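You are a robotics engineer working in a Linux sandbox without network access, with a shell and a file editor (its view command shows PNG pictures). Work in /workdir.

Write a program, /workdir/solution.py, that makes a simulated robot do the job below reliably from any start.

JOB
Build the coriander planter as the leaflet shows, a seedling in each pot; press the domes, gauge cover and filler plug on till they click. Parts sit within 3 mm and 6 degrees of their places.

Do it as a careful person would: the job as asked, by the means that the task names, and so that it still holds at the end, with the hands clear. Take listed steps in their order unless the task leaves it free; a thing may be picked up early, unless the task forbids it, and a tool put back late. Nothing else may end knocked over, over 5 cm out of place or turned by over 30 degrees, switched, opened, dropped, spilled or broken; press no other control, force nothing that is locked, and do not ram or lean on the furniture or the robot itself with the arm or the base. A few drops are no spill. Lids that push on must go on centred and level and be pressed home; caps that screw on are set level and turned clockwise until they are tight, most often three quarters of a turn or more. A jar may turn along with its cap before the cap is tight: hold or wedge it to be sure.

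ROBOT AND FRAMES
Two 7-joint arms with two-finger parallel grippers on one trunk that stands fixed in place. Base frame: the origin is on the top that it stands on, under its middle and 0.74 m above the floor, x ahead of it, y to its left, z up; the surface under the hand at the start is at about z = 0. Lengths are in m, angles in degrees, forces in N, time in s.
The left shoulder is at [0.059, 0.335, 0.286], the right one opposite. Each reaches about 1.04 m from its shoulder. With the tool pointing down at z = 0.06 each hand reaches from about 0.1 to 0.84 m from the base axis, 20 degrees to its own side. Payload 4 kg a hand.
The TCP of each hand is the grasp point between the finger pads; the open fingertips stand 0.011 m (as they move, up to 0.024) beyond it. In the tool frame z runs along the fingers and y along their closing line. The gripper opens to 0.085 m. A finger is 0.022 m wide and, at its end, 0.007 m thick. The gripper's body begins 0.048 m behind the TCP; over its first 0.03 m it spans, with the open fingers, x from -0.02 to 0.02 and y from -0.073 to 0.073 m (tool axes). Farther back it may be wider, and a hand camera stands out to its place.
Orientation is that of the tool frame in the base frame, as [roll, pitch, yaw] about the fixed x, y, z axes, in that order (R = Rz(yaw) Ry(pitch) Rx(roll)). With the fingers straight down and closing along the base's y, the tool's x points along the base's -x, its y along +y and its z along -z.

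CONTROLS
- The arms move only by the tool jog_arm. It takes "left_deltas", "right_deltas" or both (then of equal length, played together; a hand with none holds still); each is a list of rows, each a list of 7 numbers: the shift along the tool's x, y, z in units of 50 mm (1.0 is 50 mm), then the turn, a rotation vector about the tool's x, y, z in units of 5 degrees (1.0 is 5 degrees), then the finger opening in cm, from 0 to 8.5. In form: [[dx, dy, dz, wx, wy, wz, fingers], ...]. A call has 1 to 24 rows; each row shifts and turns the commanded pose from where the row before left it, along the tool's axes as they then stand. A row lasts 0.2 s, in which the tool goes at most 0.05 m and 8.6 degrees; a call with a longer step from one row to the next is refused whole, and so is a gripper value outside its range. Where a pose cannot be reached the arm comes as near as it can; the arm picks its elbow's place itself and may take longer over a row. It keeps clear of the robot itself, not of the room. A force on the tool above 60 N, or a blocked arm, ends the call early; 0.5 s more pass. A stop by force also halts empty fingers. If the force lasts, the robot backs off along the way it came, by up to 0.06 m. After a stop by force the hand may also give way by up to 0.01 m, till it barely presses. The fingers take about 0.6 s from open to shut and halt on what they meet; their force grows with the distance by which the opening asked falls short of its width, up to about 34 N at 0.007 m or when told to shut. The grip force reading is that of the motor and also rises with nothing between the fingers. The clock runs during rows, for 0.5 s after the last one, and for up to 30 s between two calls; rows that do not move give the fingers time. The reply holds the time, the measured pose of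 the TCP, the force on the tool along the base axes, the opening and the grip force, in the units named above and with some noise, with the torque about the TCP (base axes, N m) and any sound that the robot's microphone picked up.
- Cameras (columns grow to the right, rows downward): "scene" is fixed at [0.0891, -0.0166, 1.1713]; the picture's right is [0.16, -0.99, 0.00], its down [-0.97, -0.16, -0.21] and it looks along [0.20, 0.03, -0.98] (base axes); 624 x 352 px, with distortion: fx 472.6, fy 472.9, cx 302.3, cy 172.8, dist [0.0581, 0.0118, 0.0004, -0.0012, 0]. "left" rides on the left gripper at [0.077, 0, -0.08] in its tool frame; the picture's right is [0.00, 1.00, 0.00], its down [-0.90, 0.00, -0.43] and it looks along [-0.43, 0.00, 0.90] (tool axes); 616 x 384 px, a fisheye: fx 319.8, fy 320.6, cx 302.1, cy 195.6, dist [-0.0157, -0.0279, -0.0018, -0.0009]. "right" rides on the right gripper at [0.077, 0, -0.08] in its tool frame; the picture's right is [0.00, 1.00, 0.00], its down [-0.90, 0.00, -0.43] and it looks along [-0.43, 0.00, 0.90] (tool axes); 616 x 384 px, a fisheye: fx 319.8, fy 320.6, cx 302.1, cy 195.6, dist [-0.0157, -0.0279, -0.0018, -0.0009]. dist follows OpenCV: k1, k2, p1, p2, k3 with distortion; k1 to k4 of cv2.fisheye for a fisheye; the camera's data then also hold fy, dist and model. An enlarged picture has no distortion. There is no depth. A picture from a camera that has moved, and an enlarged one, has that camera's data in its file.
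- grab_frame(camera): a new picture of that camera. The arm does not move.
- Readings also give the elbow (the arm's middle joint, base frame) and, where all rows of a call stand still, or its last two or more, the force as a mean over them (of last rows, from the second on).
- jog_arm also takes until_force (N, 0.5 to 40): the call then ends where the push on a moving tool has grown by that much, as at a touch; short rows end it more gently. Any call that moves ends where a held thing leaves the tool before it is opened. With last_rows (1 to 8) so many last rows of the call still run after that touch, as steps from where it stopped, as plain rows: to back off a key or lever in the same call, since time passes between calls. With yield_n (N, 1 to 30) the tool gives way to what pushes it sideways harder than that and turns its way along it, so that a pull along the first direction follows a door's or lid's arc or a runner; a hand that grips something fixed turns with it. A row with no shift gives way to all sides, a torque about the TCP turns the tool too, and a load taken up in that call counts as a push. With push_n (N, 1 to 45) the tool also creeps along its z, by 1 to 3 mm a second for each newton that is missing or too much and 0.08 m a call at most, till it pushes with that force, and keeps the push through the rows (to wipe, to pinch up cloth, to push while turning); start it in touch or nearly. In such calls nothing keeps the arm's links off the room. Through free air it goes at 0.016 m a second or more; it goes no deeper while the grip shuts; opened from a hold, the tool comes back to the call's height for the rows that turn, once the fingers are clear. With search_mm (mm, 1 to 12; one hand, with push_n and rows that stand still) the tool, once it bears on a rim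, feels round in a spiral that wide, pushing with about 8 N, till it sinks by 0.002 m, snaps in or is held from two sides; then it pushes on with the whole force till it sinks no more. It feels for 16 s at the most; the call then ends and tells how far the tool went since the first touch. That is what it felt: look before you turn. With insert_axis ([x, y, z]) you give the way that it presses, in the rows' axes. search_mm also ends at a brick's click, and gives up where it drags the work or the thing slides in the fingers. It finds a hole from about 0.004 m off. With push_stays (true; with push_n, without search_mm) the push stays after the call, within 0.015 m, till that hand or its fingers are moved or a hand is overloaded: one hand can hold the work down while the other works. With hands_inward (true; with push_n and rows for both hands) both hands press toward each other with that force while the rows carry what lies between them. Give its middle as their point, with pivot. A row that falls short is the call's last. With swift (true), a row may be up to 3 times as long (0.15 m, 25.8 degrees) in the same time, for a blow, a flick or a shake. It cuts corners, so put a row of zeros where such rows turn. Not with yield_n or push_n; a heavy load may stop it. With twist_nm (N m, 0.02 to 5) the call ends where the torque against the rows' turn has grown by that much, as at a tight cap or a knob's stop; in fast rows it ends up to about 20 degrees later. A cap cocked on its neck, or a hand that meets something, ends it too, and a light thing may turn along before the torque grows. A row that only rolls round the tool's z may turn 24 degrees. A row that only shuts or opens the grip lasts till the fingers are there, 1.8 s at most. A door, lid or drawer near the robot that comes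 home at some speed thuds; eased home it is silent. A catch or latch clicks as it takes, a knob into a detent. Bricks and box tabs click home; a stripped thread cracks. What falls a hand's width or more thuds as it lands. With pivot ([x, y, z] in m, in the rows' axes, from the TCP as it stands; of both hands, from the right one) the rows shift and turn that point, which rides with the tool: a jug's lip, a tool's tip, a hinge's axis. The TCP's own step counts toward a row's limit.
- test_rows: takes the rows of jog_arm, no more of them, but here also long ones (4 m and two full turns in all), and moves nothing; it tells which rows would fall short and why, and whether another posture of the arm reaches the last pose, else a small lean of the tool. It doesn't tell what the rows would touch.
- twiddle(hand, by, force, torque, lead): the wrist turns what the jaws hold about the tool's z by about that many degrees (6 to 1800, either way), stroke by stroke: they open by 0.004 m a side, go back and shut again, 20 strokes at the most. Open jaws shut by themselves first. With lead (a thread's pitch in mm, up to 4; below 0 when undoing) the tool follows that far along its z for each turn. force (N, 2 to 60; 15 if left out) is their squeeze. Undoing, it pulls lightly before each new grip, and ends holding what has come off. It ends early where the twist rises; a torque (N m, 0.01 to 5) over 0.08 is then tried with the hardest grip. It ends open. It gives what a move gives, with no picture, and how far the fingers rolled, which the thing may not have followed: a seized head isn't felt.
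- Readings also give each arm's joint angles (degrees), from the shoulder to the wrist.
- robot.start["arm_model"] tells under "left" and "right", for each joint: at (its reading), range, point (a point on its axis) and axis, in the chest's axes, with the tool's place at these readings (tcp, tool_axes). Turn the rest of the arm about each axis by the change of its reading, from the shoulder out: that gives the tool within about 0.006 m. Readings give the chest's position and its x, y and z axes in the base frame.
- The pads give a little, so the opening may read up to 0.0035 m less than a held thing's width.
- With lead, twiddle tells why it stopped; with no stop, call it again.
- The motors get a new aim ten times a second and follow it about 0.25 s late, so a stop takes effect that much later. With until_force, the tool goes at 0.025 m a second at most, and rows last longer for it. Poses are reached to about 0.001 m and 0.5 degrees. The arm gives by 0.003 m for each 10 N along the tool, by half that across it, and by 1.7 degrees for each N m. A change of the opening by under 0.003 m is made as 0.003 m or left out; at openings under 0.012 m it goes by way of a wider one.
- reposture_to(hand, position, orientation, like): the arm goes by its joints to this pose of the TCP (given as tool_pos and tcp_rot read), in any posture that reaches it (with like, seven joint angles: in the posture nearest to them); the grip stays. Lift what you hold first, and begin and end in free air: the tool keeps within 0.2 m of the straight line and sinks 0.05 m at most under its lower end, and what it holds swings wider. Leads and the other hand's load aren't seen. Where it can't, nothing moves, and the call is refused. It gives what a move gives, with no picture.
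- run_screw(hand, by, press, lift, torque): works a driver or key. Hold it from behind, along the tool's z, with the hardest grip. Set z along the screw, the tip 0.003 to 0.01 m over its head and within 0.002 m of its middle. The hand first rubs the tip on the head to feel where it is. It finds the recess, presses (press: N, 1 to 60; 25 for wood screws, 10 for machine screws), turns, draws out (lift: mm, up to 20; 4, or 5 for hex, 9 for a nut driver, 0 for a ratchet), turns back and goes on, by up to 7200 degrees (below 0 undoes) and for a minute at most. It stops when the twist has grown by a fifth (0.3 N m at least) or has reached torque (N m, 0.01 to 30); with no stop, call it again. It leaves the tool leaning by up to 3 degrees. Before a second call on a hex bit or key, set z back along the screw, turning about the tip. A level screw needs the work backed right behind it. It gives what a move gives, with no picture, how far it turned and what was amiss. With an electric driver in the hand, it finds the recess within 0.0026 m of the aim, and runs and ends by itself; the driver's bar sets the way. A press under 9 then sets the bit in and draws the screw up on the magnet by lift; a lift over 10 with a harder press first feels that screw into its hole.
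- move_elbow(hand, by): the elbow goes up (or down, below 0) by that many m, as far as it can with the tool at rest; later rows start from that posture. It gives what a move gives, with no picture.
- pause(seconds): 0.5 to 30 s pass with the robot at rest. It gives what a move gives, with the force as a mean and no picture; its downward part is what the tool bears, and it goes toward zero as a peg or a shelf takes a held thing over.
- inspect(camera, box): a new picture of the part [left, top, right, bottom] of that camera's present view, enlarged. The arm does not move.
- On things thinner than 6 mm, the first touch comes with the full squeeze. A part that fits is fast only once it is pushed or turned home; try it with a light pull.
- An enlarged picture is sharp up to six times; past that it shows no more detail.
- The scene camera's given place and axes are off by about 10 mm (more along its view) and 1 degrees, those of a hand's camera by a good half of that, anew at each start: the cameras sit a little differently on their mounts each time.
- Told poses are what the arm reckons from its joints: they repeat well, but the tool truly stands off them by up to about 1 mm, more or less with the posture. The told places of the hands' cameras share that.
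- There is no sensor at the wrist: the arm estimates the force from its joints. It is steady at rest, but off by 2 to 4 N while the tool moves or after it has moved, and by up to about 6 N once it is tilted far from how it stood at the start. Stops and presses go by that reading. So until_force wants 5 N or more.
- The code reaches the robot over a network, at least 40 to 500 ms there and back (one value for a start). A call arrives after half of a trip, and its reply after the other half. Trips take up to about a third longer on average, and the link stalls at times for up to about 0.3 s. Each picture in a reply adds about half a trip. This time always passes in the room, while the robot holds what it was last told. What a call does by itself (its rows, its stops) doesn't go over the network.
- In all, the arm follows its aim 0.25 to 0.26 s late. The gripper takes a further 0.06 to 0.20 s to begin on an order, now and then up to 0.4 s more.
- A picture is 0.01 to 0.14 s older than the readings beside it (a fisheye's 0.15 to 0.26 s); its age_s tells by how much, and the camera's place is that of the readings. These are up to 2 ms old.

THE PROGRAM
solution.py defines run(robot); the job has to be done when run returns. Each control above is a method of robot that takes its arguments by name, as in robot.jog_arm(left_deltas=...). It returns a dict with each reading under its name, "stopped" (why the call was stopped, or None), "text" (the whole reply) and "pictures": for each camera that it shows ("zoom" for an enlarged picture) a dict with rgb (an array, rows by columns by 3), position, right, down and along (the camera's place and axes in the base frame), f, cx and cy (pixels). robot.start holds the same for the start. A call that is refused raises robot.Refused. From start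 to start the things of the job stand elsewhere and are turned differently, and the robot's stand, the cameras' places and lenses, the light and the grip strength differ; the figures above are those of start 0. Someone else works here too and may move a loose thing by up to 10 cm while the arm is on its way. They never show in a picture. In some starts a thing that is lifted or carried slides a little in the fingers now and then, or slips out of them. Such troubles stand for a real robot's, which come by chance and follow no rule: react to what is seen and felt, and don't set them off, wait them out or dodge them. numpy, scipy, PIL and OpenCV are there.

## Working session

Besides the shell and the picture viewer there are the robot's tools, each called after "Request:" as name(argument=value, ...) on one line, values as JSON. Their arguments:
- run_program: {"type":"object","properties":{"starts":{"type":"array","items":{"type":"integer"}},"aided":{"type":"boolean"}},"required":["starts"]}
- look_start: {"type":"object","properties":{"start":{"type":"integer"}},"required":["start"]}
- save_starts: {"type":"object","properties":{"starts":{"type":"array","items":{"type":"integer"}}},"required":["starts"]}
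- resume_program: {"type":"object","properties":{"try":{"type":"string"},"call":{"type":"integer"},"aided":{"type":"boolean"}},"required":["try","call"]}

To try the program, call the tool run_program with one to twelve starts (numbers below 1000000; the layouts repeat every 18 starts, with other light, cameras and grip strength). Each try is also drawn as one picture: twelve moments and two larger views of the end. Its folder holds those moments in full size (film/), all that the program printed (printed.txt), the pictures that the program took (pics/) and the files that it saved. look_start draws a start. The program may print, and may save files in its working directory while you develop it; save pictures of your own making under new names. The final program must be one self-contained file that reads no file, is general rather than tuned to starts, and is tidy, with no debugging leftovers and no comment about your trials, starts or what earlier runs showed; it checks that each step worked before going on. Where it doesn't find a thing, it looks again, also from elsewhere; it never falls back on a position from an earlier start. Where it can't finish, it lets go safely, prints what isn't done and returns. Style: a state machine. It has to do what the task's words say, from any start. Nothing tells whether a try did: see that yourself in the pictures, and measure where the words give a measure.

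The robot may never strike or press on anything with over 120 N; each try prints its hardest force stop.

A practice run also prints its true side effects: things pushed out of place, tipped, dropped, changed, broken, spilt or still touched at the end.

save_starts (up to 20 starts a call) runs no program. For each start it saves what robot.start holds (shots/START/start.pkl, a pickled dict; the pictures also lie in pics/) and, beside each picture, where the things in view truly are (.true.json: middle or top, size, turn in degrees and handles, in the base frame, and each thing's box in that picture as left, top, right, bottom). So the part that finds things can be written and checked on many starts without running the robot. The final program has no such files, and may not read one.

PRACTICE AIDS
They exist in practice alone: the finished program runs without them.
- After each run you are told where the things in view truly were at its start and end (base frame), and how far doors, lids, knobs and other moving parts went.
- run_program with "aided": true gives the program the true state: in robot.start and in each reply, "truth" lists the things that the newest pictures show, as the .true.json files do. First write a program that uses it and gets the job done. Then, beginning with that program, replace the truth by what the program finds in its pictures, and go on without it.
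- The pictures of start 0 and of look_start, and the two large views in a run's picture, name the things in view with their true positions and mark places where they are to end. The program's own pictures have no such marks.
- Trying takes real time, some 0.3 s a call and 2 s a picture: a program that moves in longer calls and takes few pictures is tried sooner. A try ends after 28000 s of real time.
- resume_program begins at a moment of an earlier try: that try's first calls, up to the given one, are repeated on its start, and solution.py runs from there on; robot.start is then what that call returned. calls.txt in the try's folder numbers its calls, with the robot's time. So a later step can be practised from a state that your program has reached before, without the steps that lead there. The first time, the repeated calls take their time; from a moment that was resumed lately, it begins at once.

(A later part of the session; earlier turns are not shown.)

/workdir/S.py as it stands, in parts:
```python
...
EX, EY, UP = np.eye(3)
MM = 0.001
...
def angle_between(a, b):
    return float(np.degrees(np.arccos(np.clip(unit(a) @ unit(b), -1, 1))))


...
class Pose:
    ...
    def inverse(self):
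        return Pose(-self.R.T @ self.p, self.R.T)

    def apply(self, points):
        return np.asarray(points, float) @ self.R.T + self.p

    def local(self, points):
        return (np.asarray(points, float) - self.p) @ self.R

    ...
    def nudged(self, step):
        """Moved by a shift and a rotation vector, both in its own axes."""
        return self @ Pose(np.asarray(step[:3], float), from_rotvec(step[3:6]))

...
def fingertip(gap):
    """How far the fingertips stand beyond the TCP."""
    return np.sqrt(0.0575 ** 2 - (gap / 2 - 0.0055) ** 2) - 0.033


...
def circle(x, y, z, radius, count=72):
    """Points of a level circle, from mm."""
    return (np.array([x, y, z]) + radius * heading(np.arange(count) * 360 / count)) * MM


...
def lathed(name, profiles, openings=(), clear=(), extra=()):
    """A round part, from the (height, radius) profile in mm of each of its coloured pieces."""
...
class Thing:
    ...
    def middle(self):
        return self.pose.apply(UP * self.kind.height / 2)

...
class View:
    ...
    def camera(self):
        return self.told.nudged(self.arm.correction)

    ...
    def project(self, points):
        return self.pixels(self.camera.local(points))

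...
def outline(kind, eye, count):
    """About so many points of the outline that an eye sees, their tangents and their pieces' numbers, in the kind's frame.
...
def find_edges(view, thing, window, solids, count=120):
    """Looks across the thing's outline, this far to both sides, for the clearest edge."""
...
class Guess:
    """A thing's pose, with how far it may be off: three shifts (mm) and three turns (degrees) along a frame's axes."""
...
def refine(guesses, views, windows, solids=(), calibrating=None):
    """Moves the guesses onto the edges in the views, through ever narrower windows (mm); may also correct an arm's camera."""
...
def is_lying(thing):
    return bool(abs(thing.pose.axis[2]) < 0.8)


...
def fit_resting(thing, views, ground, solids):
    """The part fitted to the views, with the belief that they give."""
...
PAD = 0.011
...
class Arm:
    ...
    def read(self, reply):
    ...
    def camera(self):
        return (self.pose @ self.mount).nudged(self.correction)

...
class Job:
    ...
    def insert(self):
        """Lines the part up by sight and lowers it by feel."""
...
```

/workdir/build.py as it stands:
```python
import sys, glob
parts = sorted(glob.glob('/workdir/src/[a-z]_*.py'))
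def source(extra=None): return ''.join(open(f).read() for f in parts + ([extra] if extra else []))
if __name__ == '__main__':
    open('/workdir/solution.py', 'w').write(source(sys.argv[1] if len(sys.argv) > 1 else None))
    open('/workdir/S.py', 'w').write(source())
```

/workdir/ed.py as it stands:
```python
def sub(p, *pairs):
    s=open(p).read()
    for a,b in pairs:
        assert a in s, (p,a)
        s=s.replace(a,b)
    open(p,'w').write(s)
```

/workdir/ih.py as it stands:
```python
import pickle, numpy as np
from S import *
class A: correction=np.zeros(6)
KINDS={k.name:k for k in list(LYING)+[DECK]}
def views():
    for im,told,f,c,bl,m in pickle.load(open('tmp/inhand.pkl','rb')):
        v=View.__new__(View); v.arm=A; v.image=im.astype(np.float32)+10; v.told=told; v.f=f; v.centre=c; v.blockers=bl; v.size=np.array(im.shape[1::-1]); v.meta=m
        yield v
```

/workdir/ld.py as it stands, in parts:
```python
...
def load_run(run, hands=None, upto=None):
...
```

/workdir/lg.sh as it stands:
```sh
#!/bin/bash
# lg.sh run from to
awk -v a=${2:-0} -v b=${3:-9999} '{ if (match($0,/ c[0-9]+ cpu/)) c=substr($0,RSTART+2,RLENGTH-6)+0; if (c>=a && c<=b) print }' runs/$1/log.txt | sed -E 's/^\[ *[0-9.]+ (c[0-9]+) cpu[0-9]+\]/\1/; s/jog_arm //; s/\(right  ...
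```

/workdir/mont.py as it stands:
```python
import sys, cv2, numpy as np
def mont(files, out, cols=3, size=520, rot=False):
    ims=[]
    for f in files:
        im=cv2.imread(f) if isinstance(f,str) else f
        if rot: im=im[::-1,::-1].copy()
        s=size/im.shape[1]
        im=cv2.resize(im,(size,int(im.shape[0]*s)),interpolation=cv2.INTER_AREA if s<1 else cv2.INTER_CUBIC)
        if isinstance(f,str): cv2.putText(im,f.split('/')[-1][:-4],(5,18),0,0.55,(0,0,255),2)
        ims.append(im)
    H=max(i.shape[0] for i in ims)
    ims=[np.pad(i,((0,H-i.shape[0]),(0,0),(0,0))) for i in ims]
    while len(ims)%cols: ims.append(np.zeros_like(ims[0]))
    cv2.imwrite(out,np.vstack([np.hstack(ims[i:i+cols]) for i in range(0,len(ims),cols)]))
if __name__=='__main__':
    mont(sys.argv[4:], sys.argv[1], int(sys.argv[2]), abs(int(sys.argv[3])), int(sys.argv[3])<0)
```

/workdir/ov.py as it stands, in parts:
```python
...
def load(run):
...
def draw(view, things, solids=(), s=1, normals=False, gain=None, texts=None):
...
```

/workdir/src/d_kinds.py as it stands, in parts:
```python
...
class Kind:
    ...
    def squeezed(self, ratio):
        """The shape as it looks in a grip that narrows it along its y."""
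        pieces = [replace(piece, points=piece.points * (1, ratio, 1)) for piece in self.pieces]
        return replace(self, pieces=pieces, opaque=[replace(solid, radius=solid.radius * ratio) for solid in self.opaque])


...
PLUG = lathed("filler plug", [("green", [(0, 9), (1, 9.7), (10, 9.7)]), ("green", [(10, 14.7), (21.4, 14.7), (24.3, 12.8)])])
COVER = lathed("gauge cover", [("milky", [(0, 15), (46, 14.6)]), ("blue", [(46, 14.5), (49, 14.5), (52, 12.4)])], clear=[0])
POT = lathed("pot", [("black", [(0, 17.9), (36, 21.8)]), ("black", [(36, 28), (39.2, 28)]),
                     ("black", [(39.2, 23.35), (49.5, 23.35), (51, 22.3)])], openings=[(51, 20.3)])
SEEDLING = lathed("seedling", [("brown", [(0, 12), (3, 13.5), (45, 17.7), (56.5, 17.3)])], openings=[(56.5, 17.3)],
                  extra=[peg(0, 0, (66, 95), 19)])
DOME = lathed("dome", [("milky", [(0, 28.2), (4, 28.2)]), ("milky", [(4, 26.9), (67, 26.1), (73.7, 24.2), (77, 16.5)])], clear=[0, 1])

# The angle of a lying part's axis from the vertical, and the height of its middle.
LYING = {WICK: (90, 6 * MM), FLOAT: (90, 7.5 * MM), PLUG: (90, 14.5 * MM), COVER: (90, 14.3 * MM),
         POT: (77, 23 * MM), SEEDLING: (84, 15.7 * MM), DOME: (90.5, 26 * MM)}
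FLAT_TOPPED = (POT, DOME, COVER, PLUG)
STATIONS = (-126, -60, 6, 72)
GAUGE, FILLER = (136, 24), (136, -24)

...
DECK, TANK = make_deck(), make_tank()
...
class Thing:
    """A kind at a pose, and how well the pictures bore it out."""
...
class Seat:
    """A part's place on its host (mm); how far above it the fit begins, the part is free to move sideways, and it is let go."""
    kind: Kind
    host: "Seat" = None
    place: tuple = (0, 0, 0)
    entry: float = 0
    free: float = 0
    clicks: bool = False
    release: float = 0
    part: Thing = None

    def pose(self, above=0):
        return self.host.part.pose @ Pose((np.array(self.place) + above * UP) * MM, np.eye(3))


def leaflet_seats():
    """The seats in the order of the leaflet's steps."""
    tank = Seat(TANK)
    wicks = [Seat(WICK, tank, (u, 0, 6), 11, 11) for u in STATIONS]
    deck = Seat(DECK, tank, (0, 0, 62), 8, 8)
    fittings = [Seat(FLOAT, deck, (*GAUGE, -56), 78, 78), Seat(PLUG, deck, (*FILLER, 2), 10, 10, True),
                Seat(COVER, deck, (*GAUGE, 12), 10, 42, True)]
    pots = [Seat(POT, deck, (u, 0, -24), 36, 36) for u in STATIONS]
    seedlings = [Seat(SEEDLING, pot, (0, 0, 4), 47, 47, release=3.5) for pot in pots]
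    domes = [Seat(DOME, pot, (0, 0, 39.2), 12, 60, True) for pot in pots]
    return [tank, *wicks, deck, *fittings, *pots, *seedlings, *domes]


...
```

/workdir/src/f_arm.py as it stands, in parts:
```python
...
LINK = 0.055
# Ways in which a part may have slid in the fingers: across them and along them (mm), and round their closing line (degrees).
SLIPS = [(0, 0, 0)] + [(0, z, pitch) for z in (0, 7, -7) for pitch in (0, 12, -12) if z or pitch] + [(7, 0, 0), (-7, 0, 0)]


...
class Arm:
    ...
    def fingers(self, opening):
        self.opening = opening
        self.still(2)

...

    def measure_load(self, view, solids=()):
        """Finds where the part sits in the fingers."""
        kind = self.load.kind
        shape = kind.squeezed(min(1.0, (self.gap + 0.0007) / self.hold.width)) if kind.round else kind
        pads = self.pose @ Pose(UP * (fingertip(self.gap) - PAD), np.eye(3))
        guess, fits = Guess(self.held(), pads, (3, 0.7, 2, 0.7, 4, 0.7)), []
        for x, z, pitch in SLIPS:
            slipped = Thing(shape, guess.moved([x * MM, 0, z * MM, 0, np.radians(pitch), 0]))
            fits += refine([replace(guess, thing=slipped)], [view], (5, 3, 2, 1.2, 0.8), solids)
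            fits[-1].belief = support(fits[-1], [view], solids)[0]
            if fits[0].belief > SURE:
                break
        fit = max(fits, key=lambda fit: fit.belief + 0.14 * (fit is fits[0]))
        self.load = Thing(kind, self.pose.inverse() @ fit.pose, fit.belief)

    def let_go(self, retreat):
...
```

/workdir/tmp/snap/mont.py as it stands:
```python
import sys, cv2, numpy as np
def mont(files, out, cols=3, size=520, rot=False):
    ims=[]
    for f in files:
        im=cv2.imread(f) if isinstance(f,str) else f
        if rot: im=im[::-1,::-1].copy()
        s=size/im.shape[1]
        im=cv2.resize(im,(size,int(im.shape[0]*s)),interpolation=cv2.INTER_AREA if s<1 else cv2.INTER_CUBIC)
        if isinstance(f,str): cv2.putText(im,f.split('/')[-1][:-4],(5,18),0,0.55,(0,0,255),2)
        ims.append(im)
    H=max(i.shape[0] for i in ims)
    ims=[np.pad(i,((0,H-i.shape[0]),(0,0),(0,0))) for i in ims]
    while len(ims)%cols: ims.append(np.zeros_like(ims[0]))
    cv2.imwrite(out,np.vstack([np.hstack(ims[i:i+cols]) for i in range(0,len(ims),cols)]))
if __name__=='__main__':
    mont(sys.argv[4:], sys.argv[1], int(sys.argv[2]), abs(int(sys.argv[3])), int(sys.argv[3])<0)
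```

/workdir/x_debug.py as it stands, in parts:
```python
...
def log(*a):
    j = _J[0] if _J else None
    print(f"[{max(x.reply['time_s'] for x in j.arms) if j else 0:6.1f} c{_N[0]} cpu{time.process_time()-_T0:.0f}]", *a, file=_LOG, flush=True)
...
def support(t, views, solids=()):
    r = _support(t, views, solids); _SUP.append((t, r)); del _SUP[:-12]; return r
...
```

```bash
cd /workdir; cat plan_test.py t20.py fake.py; ls scenes; cat ed.py
```

```text
"""Planning-only test: kinematic robot, perfect vision, scene from a pickle."""
import sys, time, pickle, glob, numpy as np, S, fake
from S import *
KINDS={k.name:k for k in list(LYING)+[DECK]}
class FV:
    def __init__(s,arm): s.blockers=[]; s.camera=arm.camera()
    def frames(s,*a): return True
def test(layout, verbose=False):
    f=f'scenes/{layout}.pkl' if layout.isdigit() else sorted(glob.glob(f'runs/{layout}/scene*.pkl'))[0]
    d=pickle.load(open(f,'rb')); robot=fake.Fake(int(layout) if layout.isdigit() else pickle.load(open(f'runs/{layout}/start.pkl','rb'))); j=Job(robot); log=[]
    S.take_stock=lambda *a:None; Arm.snap=lambda a,*x:FV(a)
    S.fit_resting=lambda t,*a:Thing(t.kind,t.pose,0.9); S.find_again=lambda t,*a:t; S.calibrate=lambda a,v,f:f
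    S.refine=lambda gs,*a,**k:[Thing(g.thing.kind,g.thing.pose) for g in gs]; S.support=lambda *a:(0.9,1)
    fixt={BOARD:Thing(BOARD,Pose(*d['board'])),TANK:Thing(TANK,Pose(*d['fitted'][0])),DECK:[Thing(DECK,Pose(p,R)) for n,p,R,b in d['loose'] if n=='deck'][0]}
    S.find_fixture=lambda kind,*a: fixt[kind]; S.find_board=lambda *a: fixt[BOARD]
    survey=j.survey
    def sv():
        r=survey(); j.scene.loose=[Thing(KINDS[n],Pose(p,R),0.9) for n,p,R,b in d['loose']]; return r
    j.survey=sv
    jog=robot.jog_arm
    def jog2(**kw):
        r=jog(**kw)
        for a in j.arms:
            if robot.gap[a.hand]<0.009:
                P=a.chain.pose(robot.q[a.hand]); w=a.hold.width if a.load else min(holds(j.part,j.scene.floor()),key=lambda h:apart(h.tool,P)[0]*500+apart(h.tool,P)[1]).width
                r[a.hand+'_finger_gap']=w
        r['heard']='click'
        return r
    robot.jog_arm=jog2
    rep=robot.reposture_to
    def rep2(**kw):
        r=rep(**kw)
        for a in j.arms:
            if a.load: r[a.hand+'_finger_gap']=a.hold.width
        return r
    robot.reposture_to=rep2
    g=j.grasp
    def g2():
        r=g()
        if j.arm.load: log.append(f"{j.part.kind.name[:2]}{j.arm.hand[0].upper()}{'' if r is State.CARRY else '~'}{j.arm.hold.cost:.1f}")
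        return r
    j.grasp=g2
    def search():
        print('  missing', j.seat.kind.name); j.seat.part=Thing(j.seat.kind,j.seat.pose()); return State.CHOOSE
    j.search=search
    S.MOST_SETBACKS=8
    t=time.time(); j.run()
    print(f'layout {layout}: robot {robot.t:.0f}s calls {robot.n} rep {robot.nrep} cpu {time.time()-t:.0f}s setbacks {j.setbacks} |',' '.join(log), flush=True)
    return j
if __name__=='__main__':
    for l in sys.argv[1:]: test(l)
import plan_test as P, sys
from plan_test import *
from top import top
from mont import mont
class Stop(Exception): pass
ims=[]
def rec(j):
    parts=[p for p in j.scene.loose if p.kind is j.seat.kind]
    for p in parts:
        print(p.kind.name,(p.middle*1000).round(),p.pose.axis.round(2), 'clear holds',len(j.options(p)[j.arm]), 'all', len(holds(p,j.scene.floor())))
        for a in j.arms:
            o=j.options(p)[a]
            if not o: continue
            a.shunned=[]; c=a.costs(o,OPEN,j.scene.solids())
            for i in np.argsort(c)[:4]:
                if np.isfinite(c[i]):
                    st=o[i][1]; solids=a.obstacles()
                    print('  ',a.hand,f'{c[i]:.1f}',st[1].axis.round(2),st[1].R[:,0].round(2),[[bool(fn(st,so,lambda p:True)) for fn in (a.jog_route,a.joint_route)] for so in ([],j.scene.solids(),solids)], [bool(a.route(st,OPEN,b)) for b in (0,1)], 'end', clearance(solids+a.column,carried(hand_balls(OPEN),st[0].p,st[0].R)).round(4))
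    print([(a.q,a.pose.p) for a in j.arms])
    ims.append(top(j,760)); pickle.dump(None,open('tmp/x','wb')); raise Stop
Job.recover=rec
for l in sys.argv[1:]:
    try: test(l)
    except Stop: pass
mont(ims,'tmp/a.jpg',2,760)
"""Kinematic stand-in for the robot."""
import pickle, numpy as np
from S import *
class Fake:
    class Refused(Exception): pass
    def __init__(s, start):
        s.start = pickle.load(open(f'/workdir/shots/{start}/start.pkl','rb')) if isinstance(start,int) else start
        s.ch = {h: Chain(s.start,h) for h in HANDS}; s.q = {h: np.array(s.start[h+'_joint angles']) for h in HANDS}
        s.gap = {h: 0.085 for h in HANDS}; s.t = 0; s.n = 0; s.nrep = 0
    def reply(s):
        r = dict(stopped=None, text='', time_s=round(s.t,1))
        for h in HANDS:
            P = s.ch[h].pose(s.q[h])
            r.update({h+'_joint angles': s.q[h].round(1), h+'_tool_pos': P.p, h+'_tcp_rot': Rotation.from_matrix(P.R).as_euler('xyz',degrees=True), h+'_finger_gap': s.gap[h], h+'_contact_force':[0,0,0]})
        return r
    def jog_arm(s, left_deltas=None, right_deltas=None, **kw):
        h = 'left' if left_deltas else 'right'; rows = left_deltas or right_deltas
        P = s.ch[h].pose(s.q[h]); assert len(rows) <= 24
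        for r in rows:
            r = np.array(r); assert np.linalg.norm(r[:3]) <= 1 and np.linalg.norm(r[3:6])*5 <= 8.6, r
            P = P.nudged([*(r[:3]*0.05), *np.radians(r[3:6]*5)]); s.q[h] = s.ch[h].settle(s.q[h], P.p, P.R)[0]; s.gap[h] = r[6]/100
        s.t += 0.2*len(rows)+0.7; s.n += 1
        return s.reply()
    def reposture_to(s, hand, position, orientation, like):
        s.t += max(3, np.abs(s.q[hand]-like).max()/20); s.q[hand] = np.array(like); s.nrep += 1
        return s.reply()
    def inspect(s, camera, box): return dict(pictures=dict(zoom={}))
    def test_rows(s, **kw): return dict(text='every row is in reach')
0.pkl
1.pkl
11.pkl
12.pkl
14.pkl
15.pkl
16.pkl
17.pkl
2.pkl
3.pkl
4.pkl
5.pkl
6.pkl
7.pkl
8.pkl
9.pkl
def sub(p, *pairs):
    s=open(p).read()
    for a,b in pairs:
        assert a in s, (p,a)
        s=s.replace(a,b)
    open(p,'w').write(s)
```

```bash
cd /workdir; cp -r src src_old3; cat > /tmp/e1.py <<'E'
import sys; sys.path.insert(0,'/workdir')
from ed import sub
sub('src/d_kinds.py',
('''(73.7, 24.2), (77, 16.5)])], clear=[0, 1])
''','''(73.7, 24.2), (77, 16.5)])],
              openings=[(4, 24.6)], clear=[0, 1])
'''),
('''FLAT_TOPPED = (POT, DOME, COVER, PLUG)
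''','''FLAT_TOPPED = (POT, DOME, COVER, PLUG)
GRIPPED = {POT: POT.squeezed(0.93), SEEDLING: SEEDLING.squeezed(0.95), DOME: DOME.squeezed(0.955)}
'''),
('''    """A part's place on its host (mm); how far above it the fit begins, the part is free to move sideways, and it is let go."""
''','''    """A part's place on its host, and heights above that place (mm).

    free: the part can move sideways; entry: the fit begins; jam: a part that stops higher is caught on something;
    aim: it is lowered to here, so that it lands if this is below zero and is dropped the rest of the way if not."""
'''),
('''    entry: float = 0
    free: float = 0
    clicks: bool = False
    release: float = 0
''','''    free: float = 0
    entry: float = 0
    jam: float = 4
    aim: float = -5
    clicks: bool = False
'''),
('''Seat(DECK, tank, (0, 0, 62), 8, 8)''','''Seat(DECK, tank, (0, 0, 62), 8, 8, 2.2)'''),
('''Seat(PLUG, deck, (*FILLER, 2), 10, 10, True),
                Seat(COVER, deck, (*GAUGE, 12), 10, 42, True)]''','''Seat(PLUG, deck, (*FILLER, 2), 10, 10, 8.5, clicks=True),
                Seat(COVER, deck, (*GAUGE, 12), 42, 10, 6, clicks=True)]'''),
('''47, 47, release=3.5)''','''47, 47, 8, 3.5)'''),
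('''12, 60, True)''','''60, 12, 4.5, clicks=True)'''),
)
sub('src/f_arm.py',
('''# Ways in which a part may have slid in the fingers: across them and along them (mm), and round their closing line (degrees).
SLIPS = [(0, 0, 0)] + [(0, z, pitch) for z in (0, 7, -7) for pitch in (0, 12, -12) if z or pitch] + [(7, 0, 0), (-7, 0, 0)]
''','''# How a part may have moved in the fingers, by itself or when pushed: across and along them (mm), and round their closing line (degrees).
SLIDES = [(0, 7, 0), (0, 14, 0), (5, 5, 0), (-5, 5, 0), (0, 7, 12), (0, 7, -12)]
SHOVES = [(0, -z, pitch) for z in (0, 8, 16, 24) for pitch in (0, 12, -12) if z or pitch]
'''),
('''    def measure_load(self, view, solids=()):
        """Finds where the part sits in the fingers."""
        kind = self.load.kind
        shape = kind.squeezed(min(1.0, (self.gap + 0.0007) / self.hold.width)) if kind.round else kind
''','''    def measure_load(self, view, solids=(), slips=SLIDES):
        """Finds where the part sits in the fingers."""
        kind = self.load.kind
'''),
('''        for x, z, pitch in SLIPS:
            slipped = Thing(shape, guess''','''        for x, z, pitch in [(0, 0, 0)] + slips:
            slipped = Thing(GRIPPED.get(kind, kind), guess'''),
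('''            fits[-1].belief = support(fits[-1], [view], solids)[0]
''','''            share, amount = support(fits[-1], [view], solids)
            fits[-1].belief = share * min(1.0, amount / 0.3)
'''),
('''        self.load = Thing(kind, self.pose.inverse() @ fit.pose, fit.belief)
''','''        if fit.belief > 0.3:
            self.load = Thing(kind, self.pose.inverse() @ fit.pose, fit.belief)
'''))
E
python3 /tmp/e1.py; python3 build.py x_debug.py; cat > t25.py <<'E'
from ih import *
import collections, types
res=collections.defaultdict(list)
for v in views():
    m=v.meta
    if not m['first']: continue
    kind=KINDS[m['load'][0]]; a=Arm.__new__(Arm); a.pose=Pose(*m['pose']); a.gap=m['gap']; L0=Pose(*m['load'][1:]); a.load=Thing(kind,L0)
    a.measure_load(v); L=a.load.pose; d=(L.p-L0.p)*1000; ang=angle_between(L.axis,L0.axis); slant=angle_between(L0.axis,-UP)
    res[kind.name,slant>5].append((a.load.belief,*d,ang))
    if np.linalg.norm(d)>3 or ang>4 or a.load.belief<0.4: print(m['run'],m['call'],kind.name,f'slant {slant:.0f} b{a.load.belief:.2f}',d.round(1),f'{ang:.0f}')
np.set_printoptions(precision=2,suppress=True,linewidth=150)
for k,r in res.items():
    r=np.array(r); print(k,len(r),'median',np.median(r,0),'sd',r.std(0))
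E
export OMP_NUM_THREADS=1 OPENBLAS_NUM_THREADS=1; timeout 500 python3 t25.py
```

```text
019_start36 491 seedling slant 35 b0.33 [ 7.   0.3 11.4] 11
019_start36 561 dome slant 35 b0.90 [-0.3  1.6  3.1] 1
019_start36 579 dome slant 0 b0.78 [-0.8  1.2  3.5] 4
019_start36 693 dome slant 90 b0.66 [-3.1  0.7  2.2] 2
019_start36 710 dome slant 45 b0.66 [-0.5  0.9  3. ] 1
019_start39 94 wick slant 0 b0.60 [-3.   0.9  6.2] 1
019_start39 174 deck slant 0 b0.54 [-2.1  0.3 12.7] 1
019_start39 274 deck slant 0 b0.51 [-0.8  0.6  7.4] 0
019_start39 306 float slant 0 b0.52 [-0.8 -0.1  4.6] 1
019_start39 354 gauge cover slant 45 b0.74 [6.3 1.3 9.5] 13
019_start39 444 pot slant 0 b0.31 [ 0.3  0.5 -0.7] 0
019_start39 487 pot slant 0 b0.00 [0. 0. 0.] 0
019_start39 512 pot slant 55 b0.79 [ 3.3  0.9 -0.7] 1
019_start40 150 deck slant 0 b0.79 [-3.6 -0.1  7. ] 1
019_start42 514 seedling slant 135 b0.95 [-2.2  1.4  1.7] 2
019_start42 842 dome slant 0 b0.69 [-0.9  0.9  4.3] 4
019_start43 490 dome slant 0 b0.79 [ 0.6 -0.3  1.9] 5
('wick', False) 24 median [ 0.83 -0.42  0.23  0.21  1.14] sd [0.1  0.91 0.55 1.23 0.5 ]
('deck', False) 7 median [ 0.71 -0.77  0.07  1.22  0.41] sd [0.11 1.44 0.21 4.56 0.32]
('float', False) 6 median [ 0.8  -0.42  0.22  0.18  0.42] sd [0.13 0.77 0.54 1.69 0.26]
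('filler plug', False) 6 median [0.91 0.79 0.35 0.15 1.08] sd [0.03 0.85 0.46 0.39 0.13]
('gauge cover', True) 9 median [ 0.74 -0.21  0.56 -0.22  0.59] sd [0.1  2.11 0.65 3.37 4.04]
('gauge cover', False) 6 median [ 0.76 -0.05  0.2  -0.16  0.69] sd [0.07 0.85 0.61 0.43 0.15]
('pot', False) 37 median [ 0.53 -0.08  0.34  1.    0.22] sd [0.1  0.68 0.43 0.72 0.36]
('pot', True) 4 median [ 0.62 -0.9   0.47  1.05  0.48] sd [0.14 1.96 0.85 0.81 0.4 ]
('seedling', False) 17 median [ 0.71  0.71  0.65 -0.33  0.38] sd [0.08 0.64 0.63 0.55 0.16]
('seedling', True) 9 median [0.7  0.03 0.99 0.04 0.52] sd [0.21 2.41 0.37 3.54 3.45]
('dome', False) 14 median [ 0.67 -0.59  0.03  1.11  0.8 ] sd [0.07 0.7  0.47 1.14 1.57]
('dome', True) 12 median [ 0.67 -0.53  0.4   0.87  0.75] sd [0.13 0.97 0.56 1.26 0.42]
('wick', True) 5 median [ 0.93  0.47  0.2  -0.04  0.32] sd [0.1  0.45 0.76 0.52 0.34]
```

```bash
cd /workdir; cat > t26.py <<'E'
from ih import *
from mont import mont
V=[v for v in views() if v.meta['first'] and v.meta['load'][0]=='dome']
def make(p):
    ro,h,r1,r2,h2,r3,h3,r4,h4,ri,sq=p
    return lathed("dome", [("milky", [(0, ro), (h, ro)]), ("milky", [(h, r1), (h2, r2), (h3, r3), (h4, r4)])], openings=[(h,ri)], clear=[0, 1]).squeezed(sq)
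def fits(p):
    k=make(p); out=[]
    for v in V:
        m=v.meta; tool=Pose(*m['pose']); P=tool@Pose(*m['load'][1:]); pads=tool@Pose(UP*(fingertip(m['gap'])-PAD),np.eye(3))
        f,=refine([Guess(Thing(k,P),pads,(1.5,.7,1,.3,.5,.3))],[v],(3,1.5,.8)); out.append(f)
    return out
def score(p,F):
    k=make(p); s=[]
    for v,f in zip(V,F):
        e=find_edges(v,Thing(k,f.pose),1.5*MM,[],240); s.append(np.mean(np.exp(-(e.offset/e.scale/0.0005)**2)*np.minimum(e.strength/0.04,1)))
    return np.mean(s)
p=np.array([28.2,4,26.9,26.1,67,24.2,73.7,16.5,77,24.6,0.955]); st=np.array([.2,.4,.2,.3,1.5,.4,.7,1,.7,.2,.005])
for it in range(5):
    F=fits(p); b=score(p,F); print(p.round(3).tolist(),round(b,3),flush=True)
    for i in range(len(p)):
        for sg in (1,-1):
            while True:
                q=p.copy(); q[i]+=sg*st[i]; s=score(q,F)
                if s>b+0.001: p,b=q,s
                else: break
F=fits(p); print(p.round(3).tolist(),score(p,F))
d=np.array([((Pose(*v.meta['pose']).inverse()@f.pose).p-v.meta['load'][1])*1000 for v,f in zip(V,F)]); print(d.mean(0),d.std(0))
ims=[]
for v,f in list(zip(V,F))[::4]:
    im=np.clip(v.image[:,:,::-1]-10,0,255).astype(np.uint8).copy()
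    P=f.pose.apply(outline(f.kind,f.pose.local(v.camera.p),200)[0])
    for u,w in v.project(P): cv2.circle(im,(int(u*8),int(w*8)),8,(0,0,255),-1,cv2.LINE_AA,3)
    ims.append(im)
mont(ims[:6],'tmp/a.jpg',3,520)
E
export OMP_NUM_THREADS=1 OPENBLAS_NUM_THREADS=1; timeout 550 python3 t26.py
```

```text
[28.2, 4.0, 26.9, 26.1, 67.0, 24.2, 73.7, 16.5, 77.0, 24.6, 0.955] 0.61
[28.2, 4.0, 26.9, 26.1, 67.0, 24.2, 73.7, 16.5, 77.7, 24.6, 0.955] 0.611
[28.2, 4.0, 26.9, 26.1, 67.0, 24.2, 73.7, 17.5, 77.7, 24.6, 0.955] 0.613
[28.2, 4.0, 26.9, 26.1, 67.0, 24.2, 73.7, 17.5, 77.7, 24.6, 0.955] 0.613
[28.2, 4.0, 26.9, 26.1, 67.0, 24.2, 73.7, 17.5, 77.7, 24.6, 0.955] 0.613
[28.2, 4.0, 26.9, 26.1, 67.0, 24.2, 73.7, 17.5, 77.7, 24.6, 0.955] 0.6132226685731557
[-0.06636115  0.15741335  0.58714565] [0.59985127 0.41364022 0.56438364]
```

View /workdir/tmp/a.jpg

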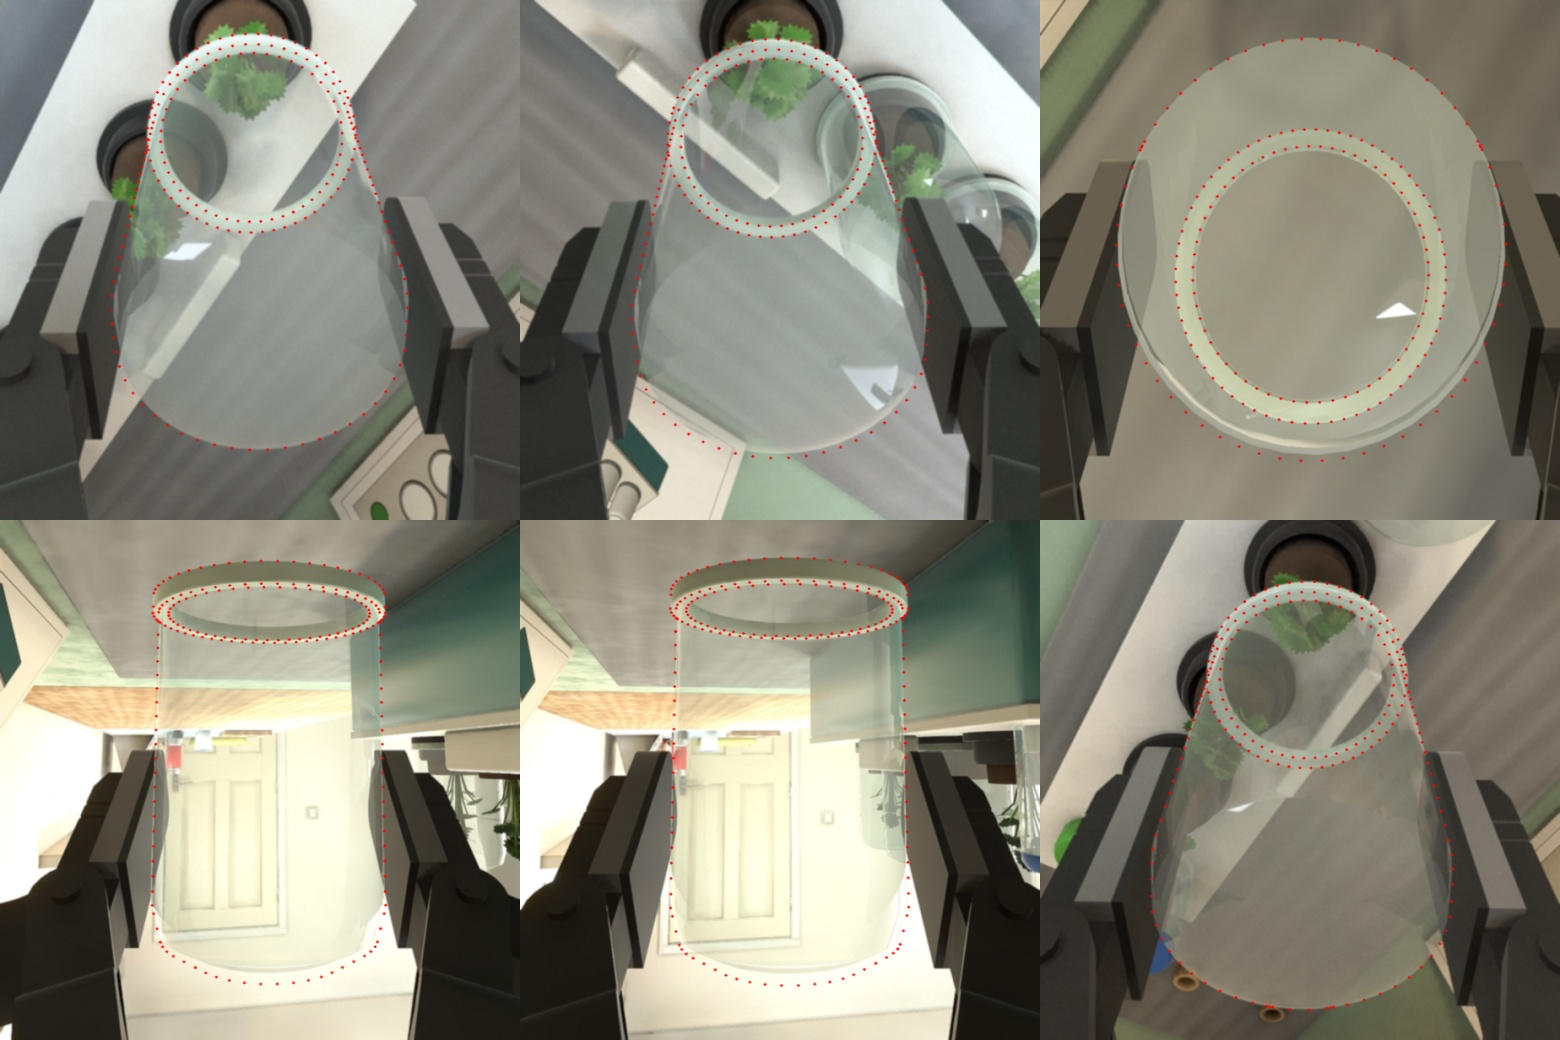

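```bash
cd /workdir; grep -h -A12 '"name": "[a-z ]*dome' shots/0/*/*.true.json shots/0/*.true.json 2>/dev/null | tr -d ' \n' | cut -c1-400; echo; sed -i 's/^p=np.array(\[28.2,4,26.9,26.1,67,24.2,73.7,16.5,77,24.6,0.955\])/p=np.array([28.2,4,26.6,25.6,65,23.5,72,16.5,75.2,24.6,0.955])/; s/range(5)/range(3)/' t26.py; export OMP_NUM_THREADS=1 OPENBLAS_NUM_THREADS=1; timeout 550 python3 t26.py
```

```text
{"time_s":0.0,"things":[{"name":"planterdeck","centre":[0.439,0.048,0.028],"size":[0.34,0.11,0.032],"yaw":98.0,"tilt":0,"foot_top_z":[0.012,0.044],"box":[84,68,353,194]},{"name":"claywick","centre":[0.226,-0.239,0.03],"size":[0.012,0.012,0.036],"yaw":12.0,"tilt":0,"foot_top_z":[0.012,0.048],"box":[21,5,49,34]},{"name":"plantpot","centre":[0.194,0.265,0.038],"size":[0.056,0.053,0.051],"yaw":-1.0,"t

[28.2, 4.0, 26.6, 25.6, 65.0, 23.5, 72.0, 16.5, 75.2, 24.6, 0.955] 0.562
[28.2, 4.0, 26.6, 25.9, 65.0, 24.7, 72.0, 16.5, 75.2, 24.6, 0.95] 0.633
[28.2, 4.0, 26.8, 25.9, 65.0, 24.7, 72.0, 16.5, 75.2, 24.6, 0.95] 0.639
[28.2, 4.0, 26.8, 25.9, 65.0, 24.7, 72.0, 16.5, 75.2, 24.6, 0.95] 0.6390158166693791
[ 0.26991891  0.22687928 -0.07533207] [0.60587808 0.47284333 0.6917312 ]
```

View /workdir/tmp/a.jpg

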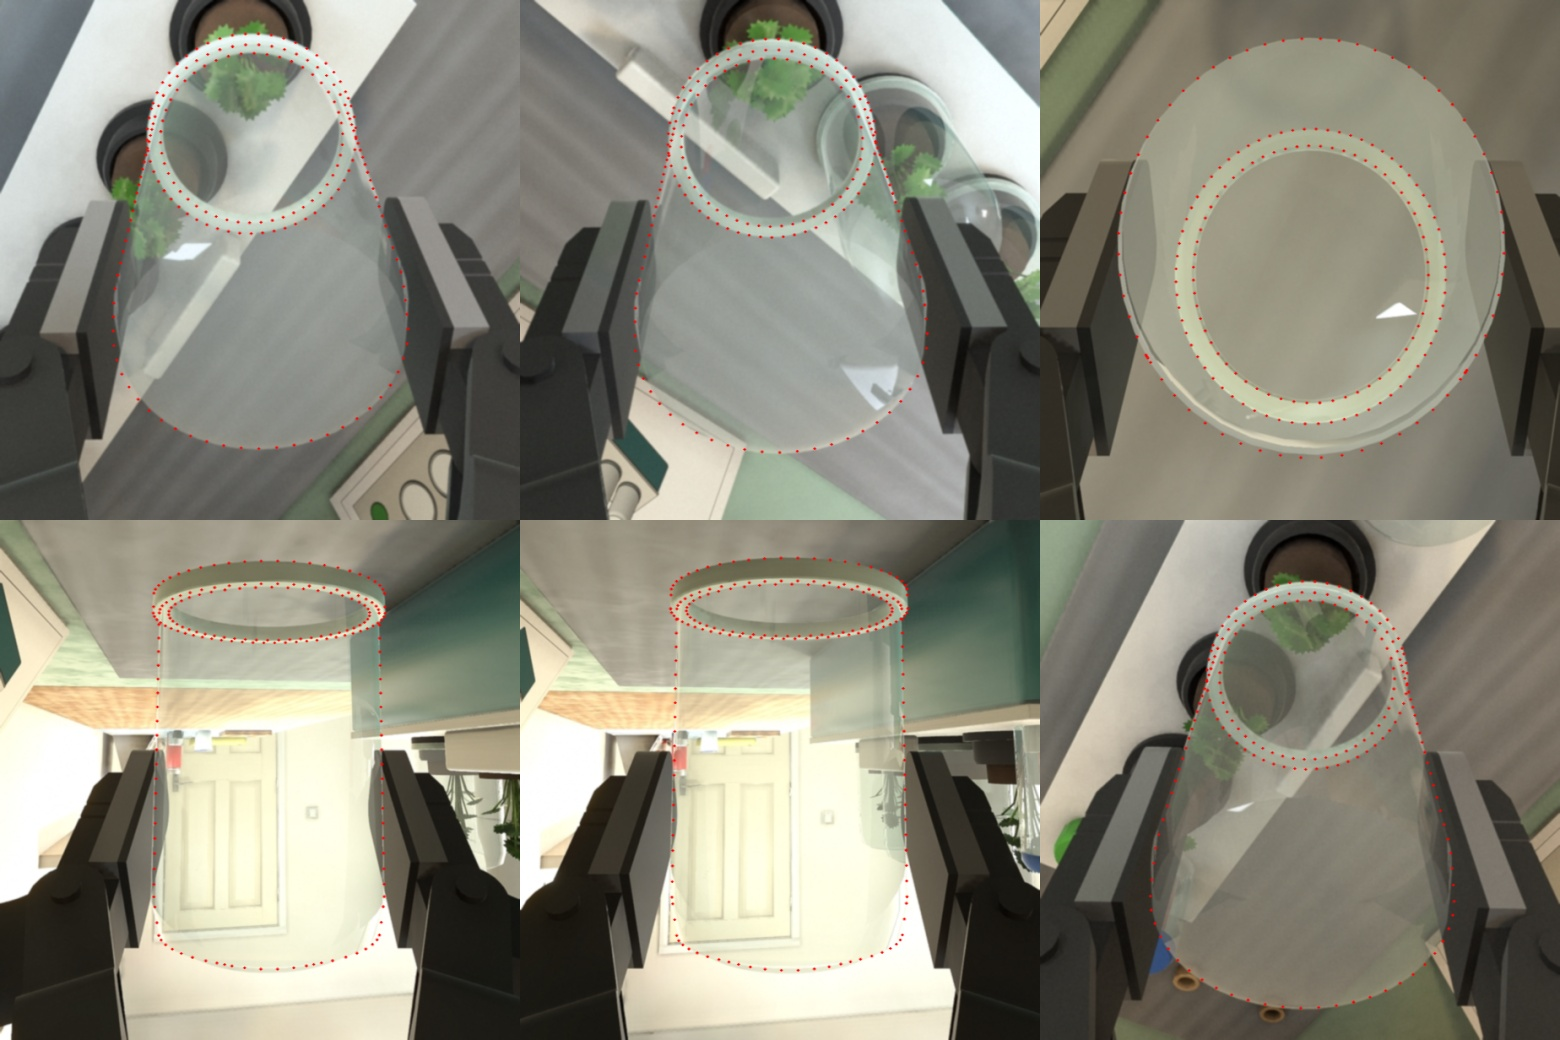

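```bash
cd /workdir; W=150 ./lg.sh 019_start36 620 634 | grep -v "{}"; W=150 ./lg.sh 019_start36 712 730| grep -v "{}"; W=150 ./lg.sh 019_start42 795 812| grep -v "{}"; cat > t27.py <<'E'
from ld import *
import re
def make(p,op=True):
    ro,h,r1,r2,h2,r3,h3,r4,h4,ri=p
    return lathed("dome", [("milky", [(0, ro), (h, ro)]), ("milky", [(h, r1), (h2, r2), (h3, r3), (h4, r4)])], openings=[(h,ri)]*op, clear=[0, 1])
OLD=[28.2,4,26.9,26.1,67,24.2,73.7,16.5,77,24.6]; NEW=[28.2, 4.0, 26.8, 25.9, 65.0, 24.7, 72.0, 16.5, 75.2, 24.6]
K=[make(OLD,False),make(OLD),make(NEW,False),make(NEW)]
ims=[]
for run in ('019_start42','019_start36','019_start43'):
    job, arms, views = load_run(run); txt=open(f'runs/{run}/log.txt').read()
    for v in views:
        if v.meta: v.told=v.told.nudged(v.meta['cor'])
    gs=[(int(c),np.array(eval(p))*MM) for c,p in re.findall(r' c(\d+) cpu\d+\] GRASP \w+ dome@(\[.*?\])',txt)]
    for c,p in gs:
        i=next(i for i,v in enumerate(views) if v.meta['call']>c); v=views[i]; m=v.meta
        if m['state']!='GRASP': continue
        t=min([Thing(DOME,Pose(a,R)) for n,a,R,b in m['scene']['loose'] if n=='dome'],key=lambda t:np.linalg.norm(t.middle-p))
        g=lambda P:np.full(len(P),0.012 if t.middle[2]>0.033 else 0)
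        fs=[fit_resting(Thing(k,t.pose),views[i-2:i+1],g,[]) for k in K]
        print(run,m['call'],'lying' if is_lying(t) else 'up   ',' '.join(f'{f.belief:.2f}/{support(f,[v])[0]:.2f}' for f in fs))
        if m['call'] in range(624,631) or m['call'] in range(718,725) and '36' in run or m['call'] in range(801,808): ims+=[draw(w,[t]) for w in views[i-2:i+1]]
mont(ims,'tmp/a.jpg',3,480)
E
export OMP_NUM_THREADS=1 OPENBLAS_NUM_THREADS=1; timeout 550 python3 t27.py
```

```text
c620 check dome [-0.7, 1.0, -0.4] tilt 0.5 b0.22/1.0 BAD
c620 CHOOSE right 
c620 APPROACH right dome@[522, -403, 38] ax[-0.93, 0.35, -0.09] b0.78
c624 GRASP right dome@[521, -404, 36] ax[-0.94, 0.35, 0.01] b0.91
c630 SETBACK grasp the dome is not where it was seen
c630 SETBACK grasp the dome is not where it was seen
c630 RECOVER right 
c632 CHOOSE right 
c632 APPROACH right dome@[521, -405, 38] ax[-0.94, 0.35, 0.01] b0.71
c712 {'until_force': 5} [427.5, -207.4, 67.0] F [1.0, 1.6, 1.8] gap 0.0512 stopped in row 13 : touch
c712 let go [429.4, -216.2, 10.4] rel seat [156.9, 139.0, -78.6] clicked
c714 CHOOSE right 
c714 APPROACH right dome@[430, -215, 51] ax[0.0, -0.0, 1.0] b1.00
c718 GRASP right dome@[429, -215, 50] ax[0.0, 0.0, 1.0] b0.76
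c724 SETBACK grasp the dome is not where it was seen
c724 SETBACK grasp the dome is not where it was seen
c724 RECOVER right 
c726 CHOOSE right 
c726 APPROACH right dome@[429, -215, 50] ax[0.0, 0.0, 1.0] b0.66
c730 GRASP right dome@[429, -214, 50] ax[0.0, 0.0, 1.0] b0.69
c798 GRASP right dome@[95, -139, 26] ax[-0.24, 0.97, -0.04] b0.67
c799 REFUSED reposture_to it found no way there; nothing moved {'position': [0.122, -0.083, 0.25], 'orientation': [-146.476, 25.216, 118.268], 'like':
c800 reposture_to {'hand': 'right'} [87.0, -140.8, 307.8] F [-1.1, 0.8, 0.8] gap 0.0848 
c801 reposture_to {'hand': 'right'} [122.1, -83.0, 249.8] F [1.4, -1.9, 0.3] gap 0.0848 
c807 SETBACK grasp the dome is not where it was seen
c807 SETBACK grasp the dome is not where it was seen
c807 RECOVER right 
c809 CHOOSE right 
c809 APPROACH right dome@[97, -138, 26] ax[-0.24, 0.97, -0.03] b0.56
019_start42 564 lying 0.87/0.87 0.56/0.44 0.71/0.83 0.49/0.27
019_start42 581 up    0.91/0.75 0.76/0.63 0.93/0.80 0.76/0.65
019_start42 632 up    0.84/0.68 0.82/0.77 0.82/0.66 0.82/0.80
019_start42 690 up    0.88/0.78 0.81/0.74 0.88/0.78 0.84/0.80
019_start42 716 lying 0.85/0.68 0.58/0.46 0.72/0.46 0.77/0.70
019_start42 733 up    0.91/0.78 0.88/0.85 0.87/0.68 0.86/0.79
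019_start42 758 lying 0.86/0.66 0.57/0.33 0.78/0.69 0.56/0.36
019_start42 775 up    0.90/0.79 0.87/0.87 0.90/0.82 0.88/0.89
019_start42 803 lying 0.48/0.19 0.46/0.21 0.52/0.58 0.53/0.55
019_start42 817 lying 0.65/0.73 0.62/0.53 0.73/0.79 0.75/0.74
019_start42 834 up    0.82/0.90 0.81/0.88 0.85/0.90 0.82/0.91
019_start36 523 up    0.81/0.76 0.87/0.75 0.83/0.90 0.87/0.84
019_start36 553 lying 0.50/0.52 0.59/0.58 0.57/0.57 0.60/0.55
019_start36 571 up    0.81/0.76 0.75/0.74 0.85/0.85 0.77/0.77
019_start36 626 lying 0.60/0.69 0.67/0.69 0.73/0.88 0.75/0.80
019_start36 641 lying 0.72/0.50 0.58/0.46 0.68/0.71 0.60/0.68
019_start36 658 up    0.80/0.72 0.83/0.77 0.83/0.88 0.84/0.85
019_start36 686 lying 0.61/0.47 0.64/0.59 0.61/0.63 0.61/0.57
019_start36 703 lying 0.75/0.66 0.51/0.37 0.74/0.67 0.65/0.58
019_start36 720 up    0.59/0.18 0.69/0.28 0.59/0.22 0.69/0.30
019_start36 732 up    0.76/0.60 0.80/0.60 0.76/0.69 0.82/0.66
019_start43 437 up    0.88/0.89 0.85/0.83 0.84/0.87 0.84/0.83
019_start43 463 lying 0.85/0.61 0.57/0.51 0.85/0.68 0.60/0.39
019_start43 482 up    0.89/0.88 0.83/0.73 0.90/0.89 0.89/0.86
019_start43 508 lying 0.71/0.47 0.52/0.42 0.68/0.40 0.59/0.25
019_start43 528 up    0.40/0.41 0.35/0.42 0.42/0.41 0.35/0.43
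019_start43 553 lying 0.76/0.50 0.73/0.55 0.73/0.52 0.76/0.63
019_start43 570 lying 0.95/0.89 0.79/0.76 0.85/0.75 0.78/0.74
019_start43 587 up    0.90/0.84 0.92/0.93 0.88/0.85 0.91/0.91
```

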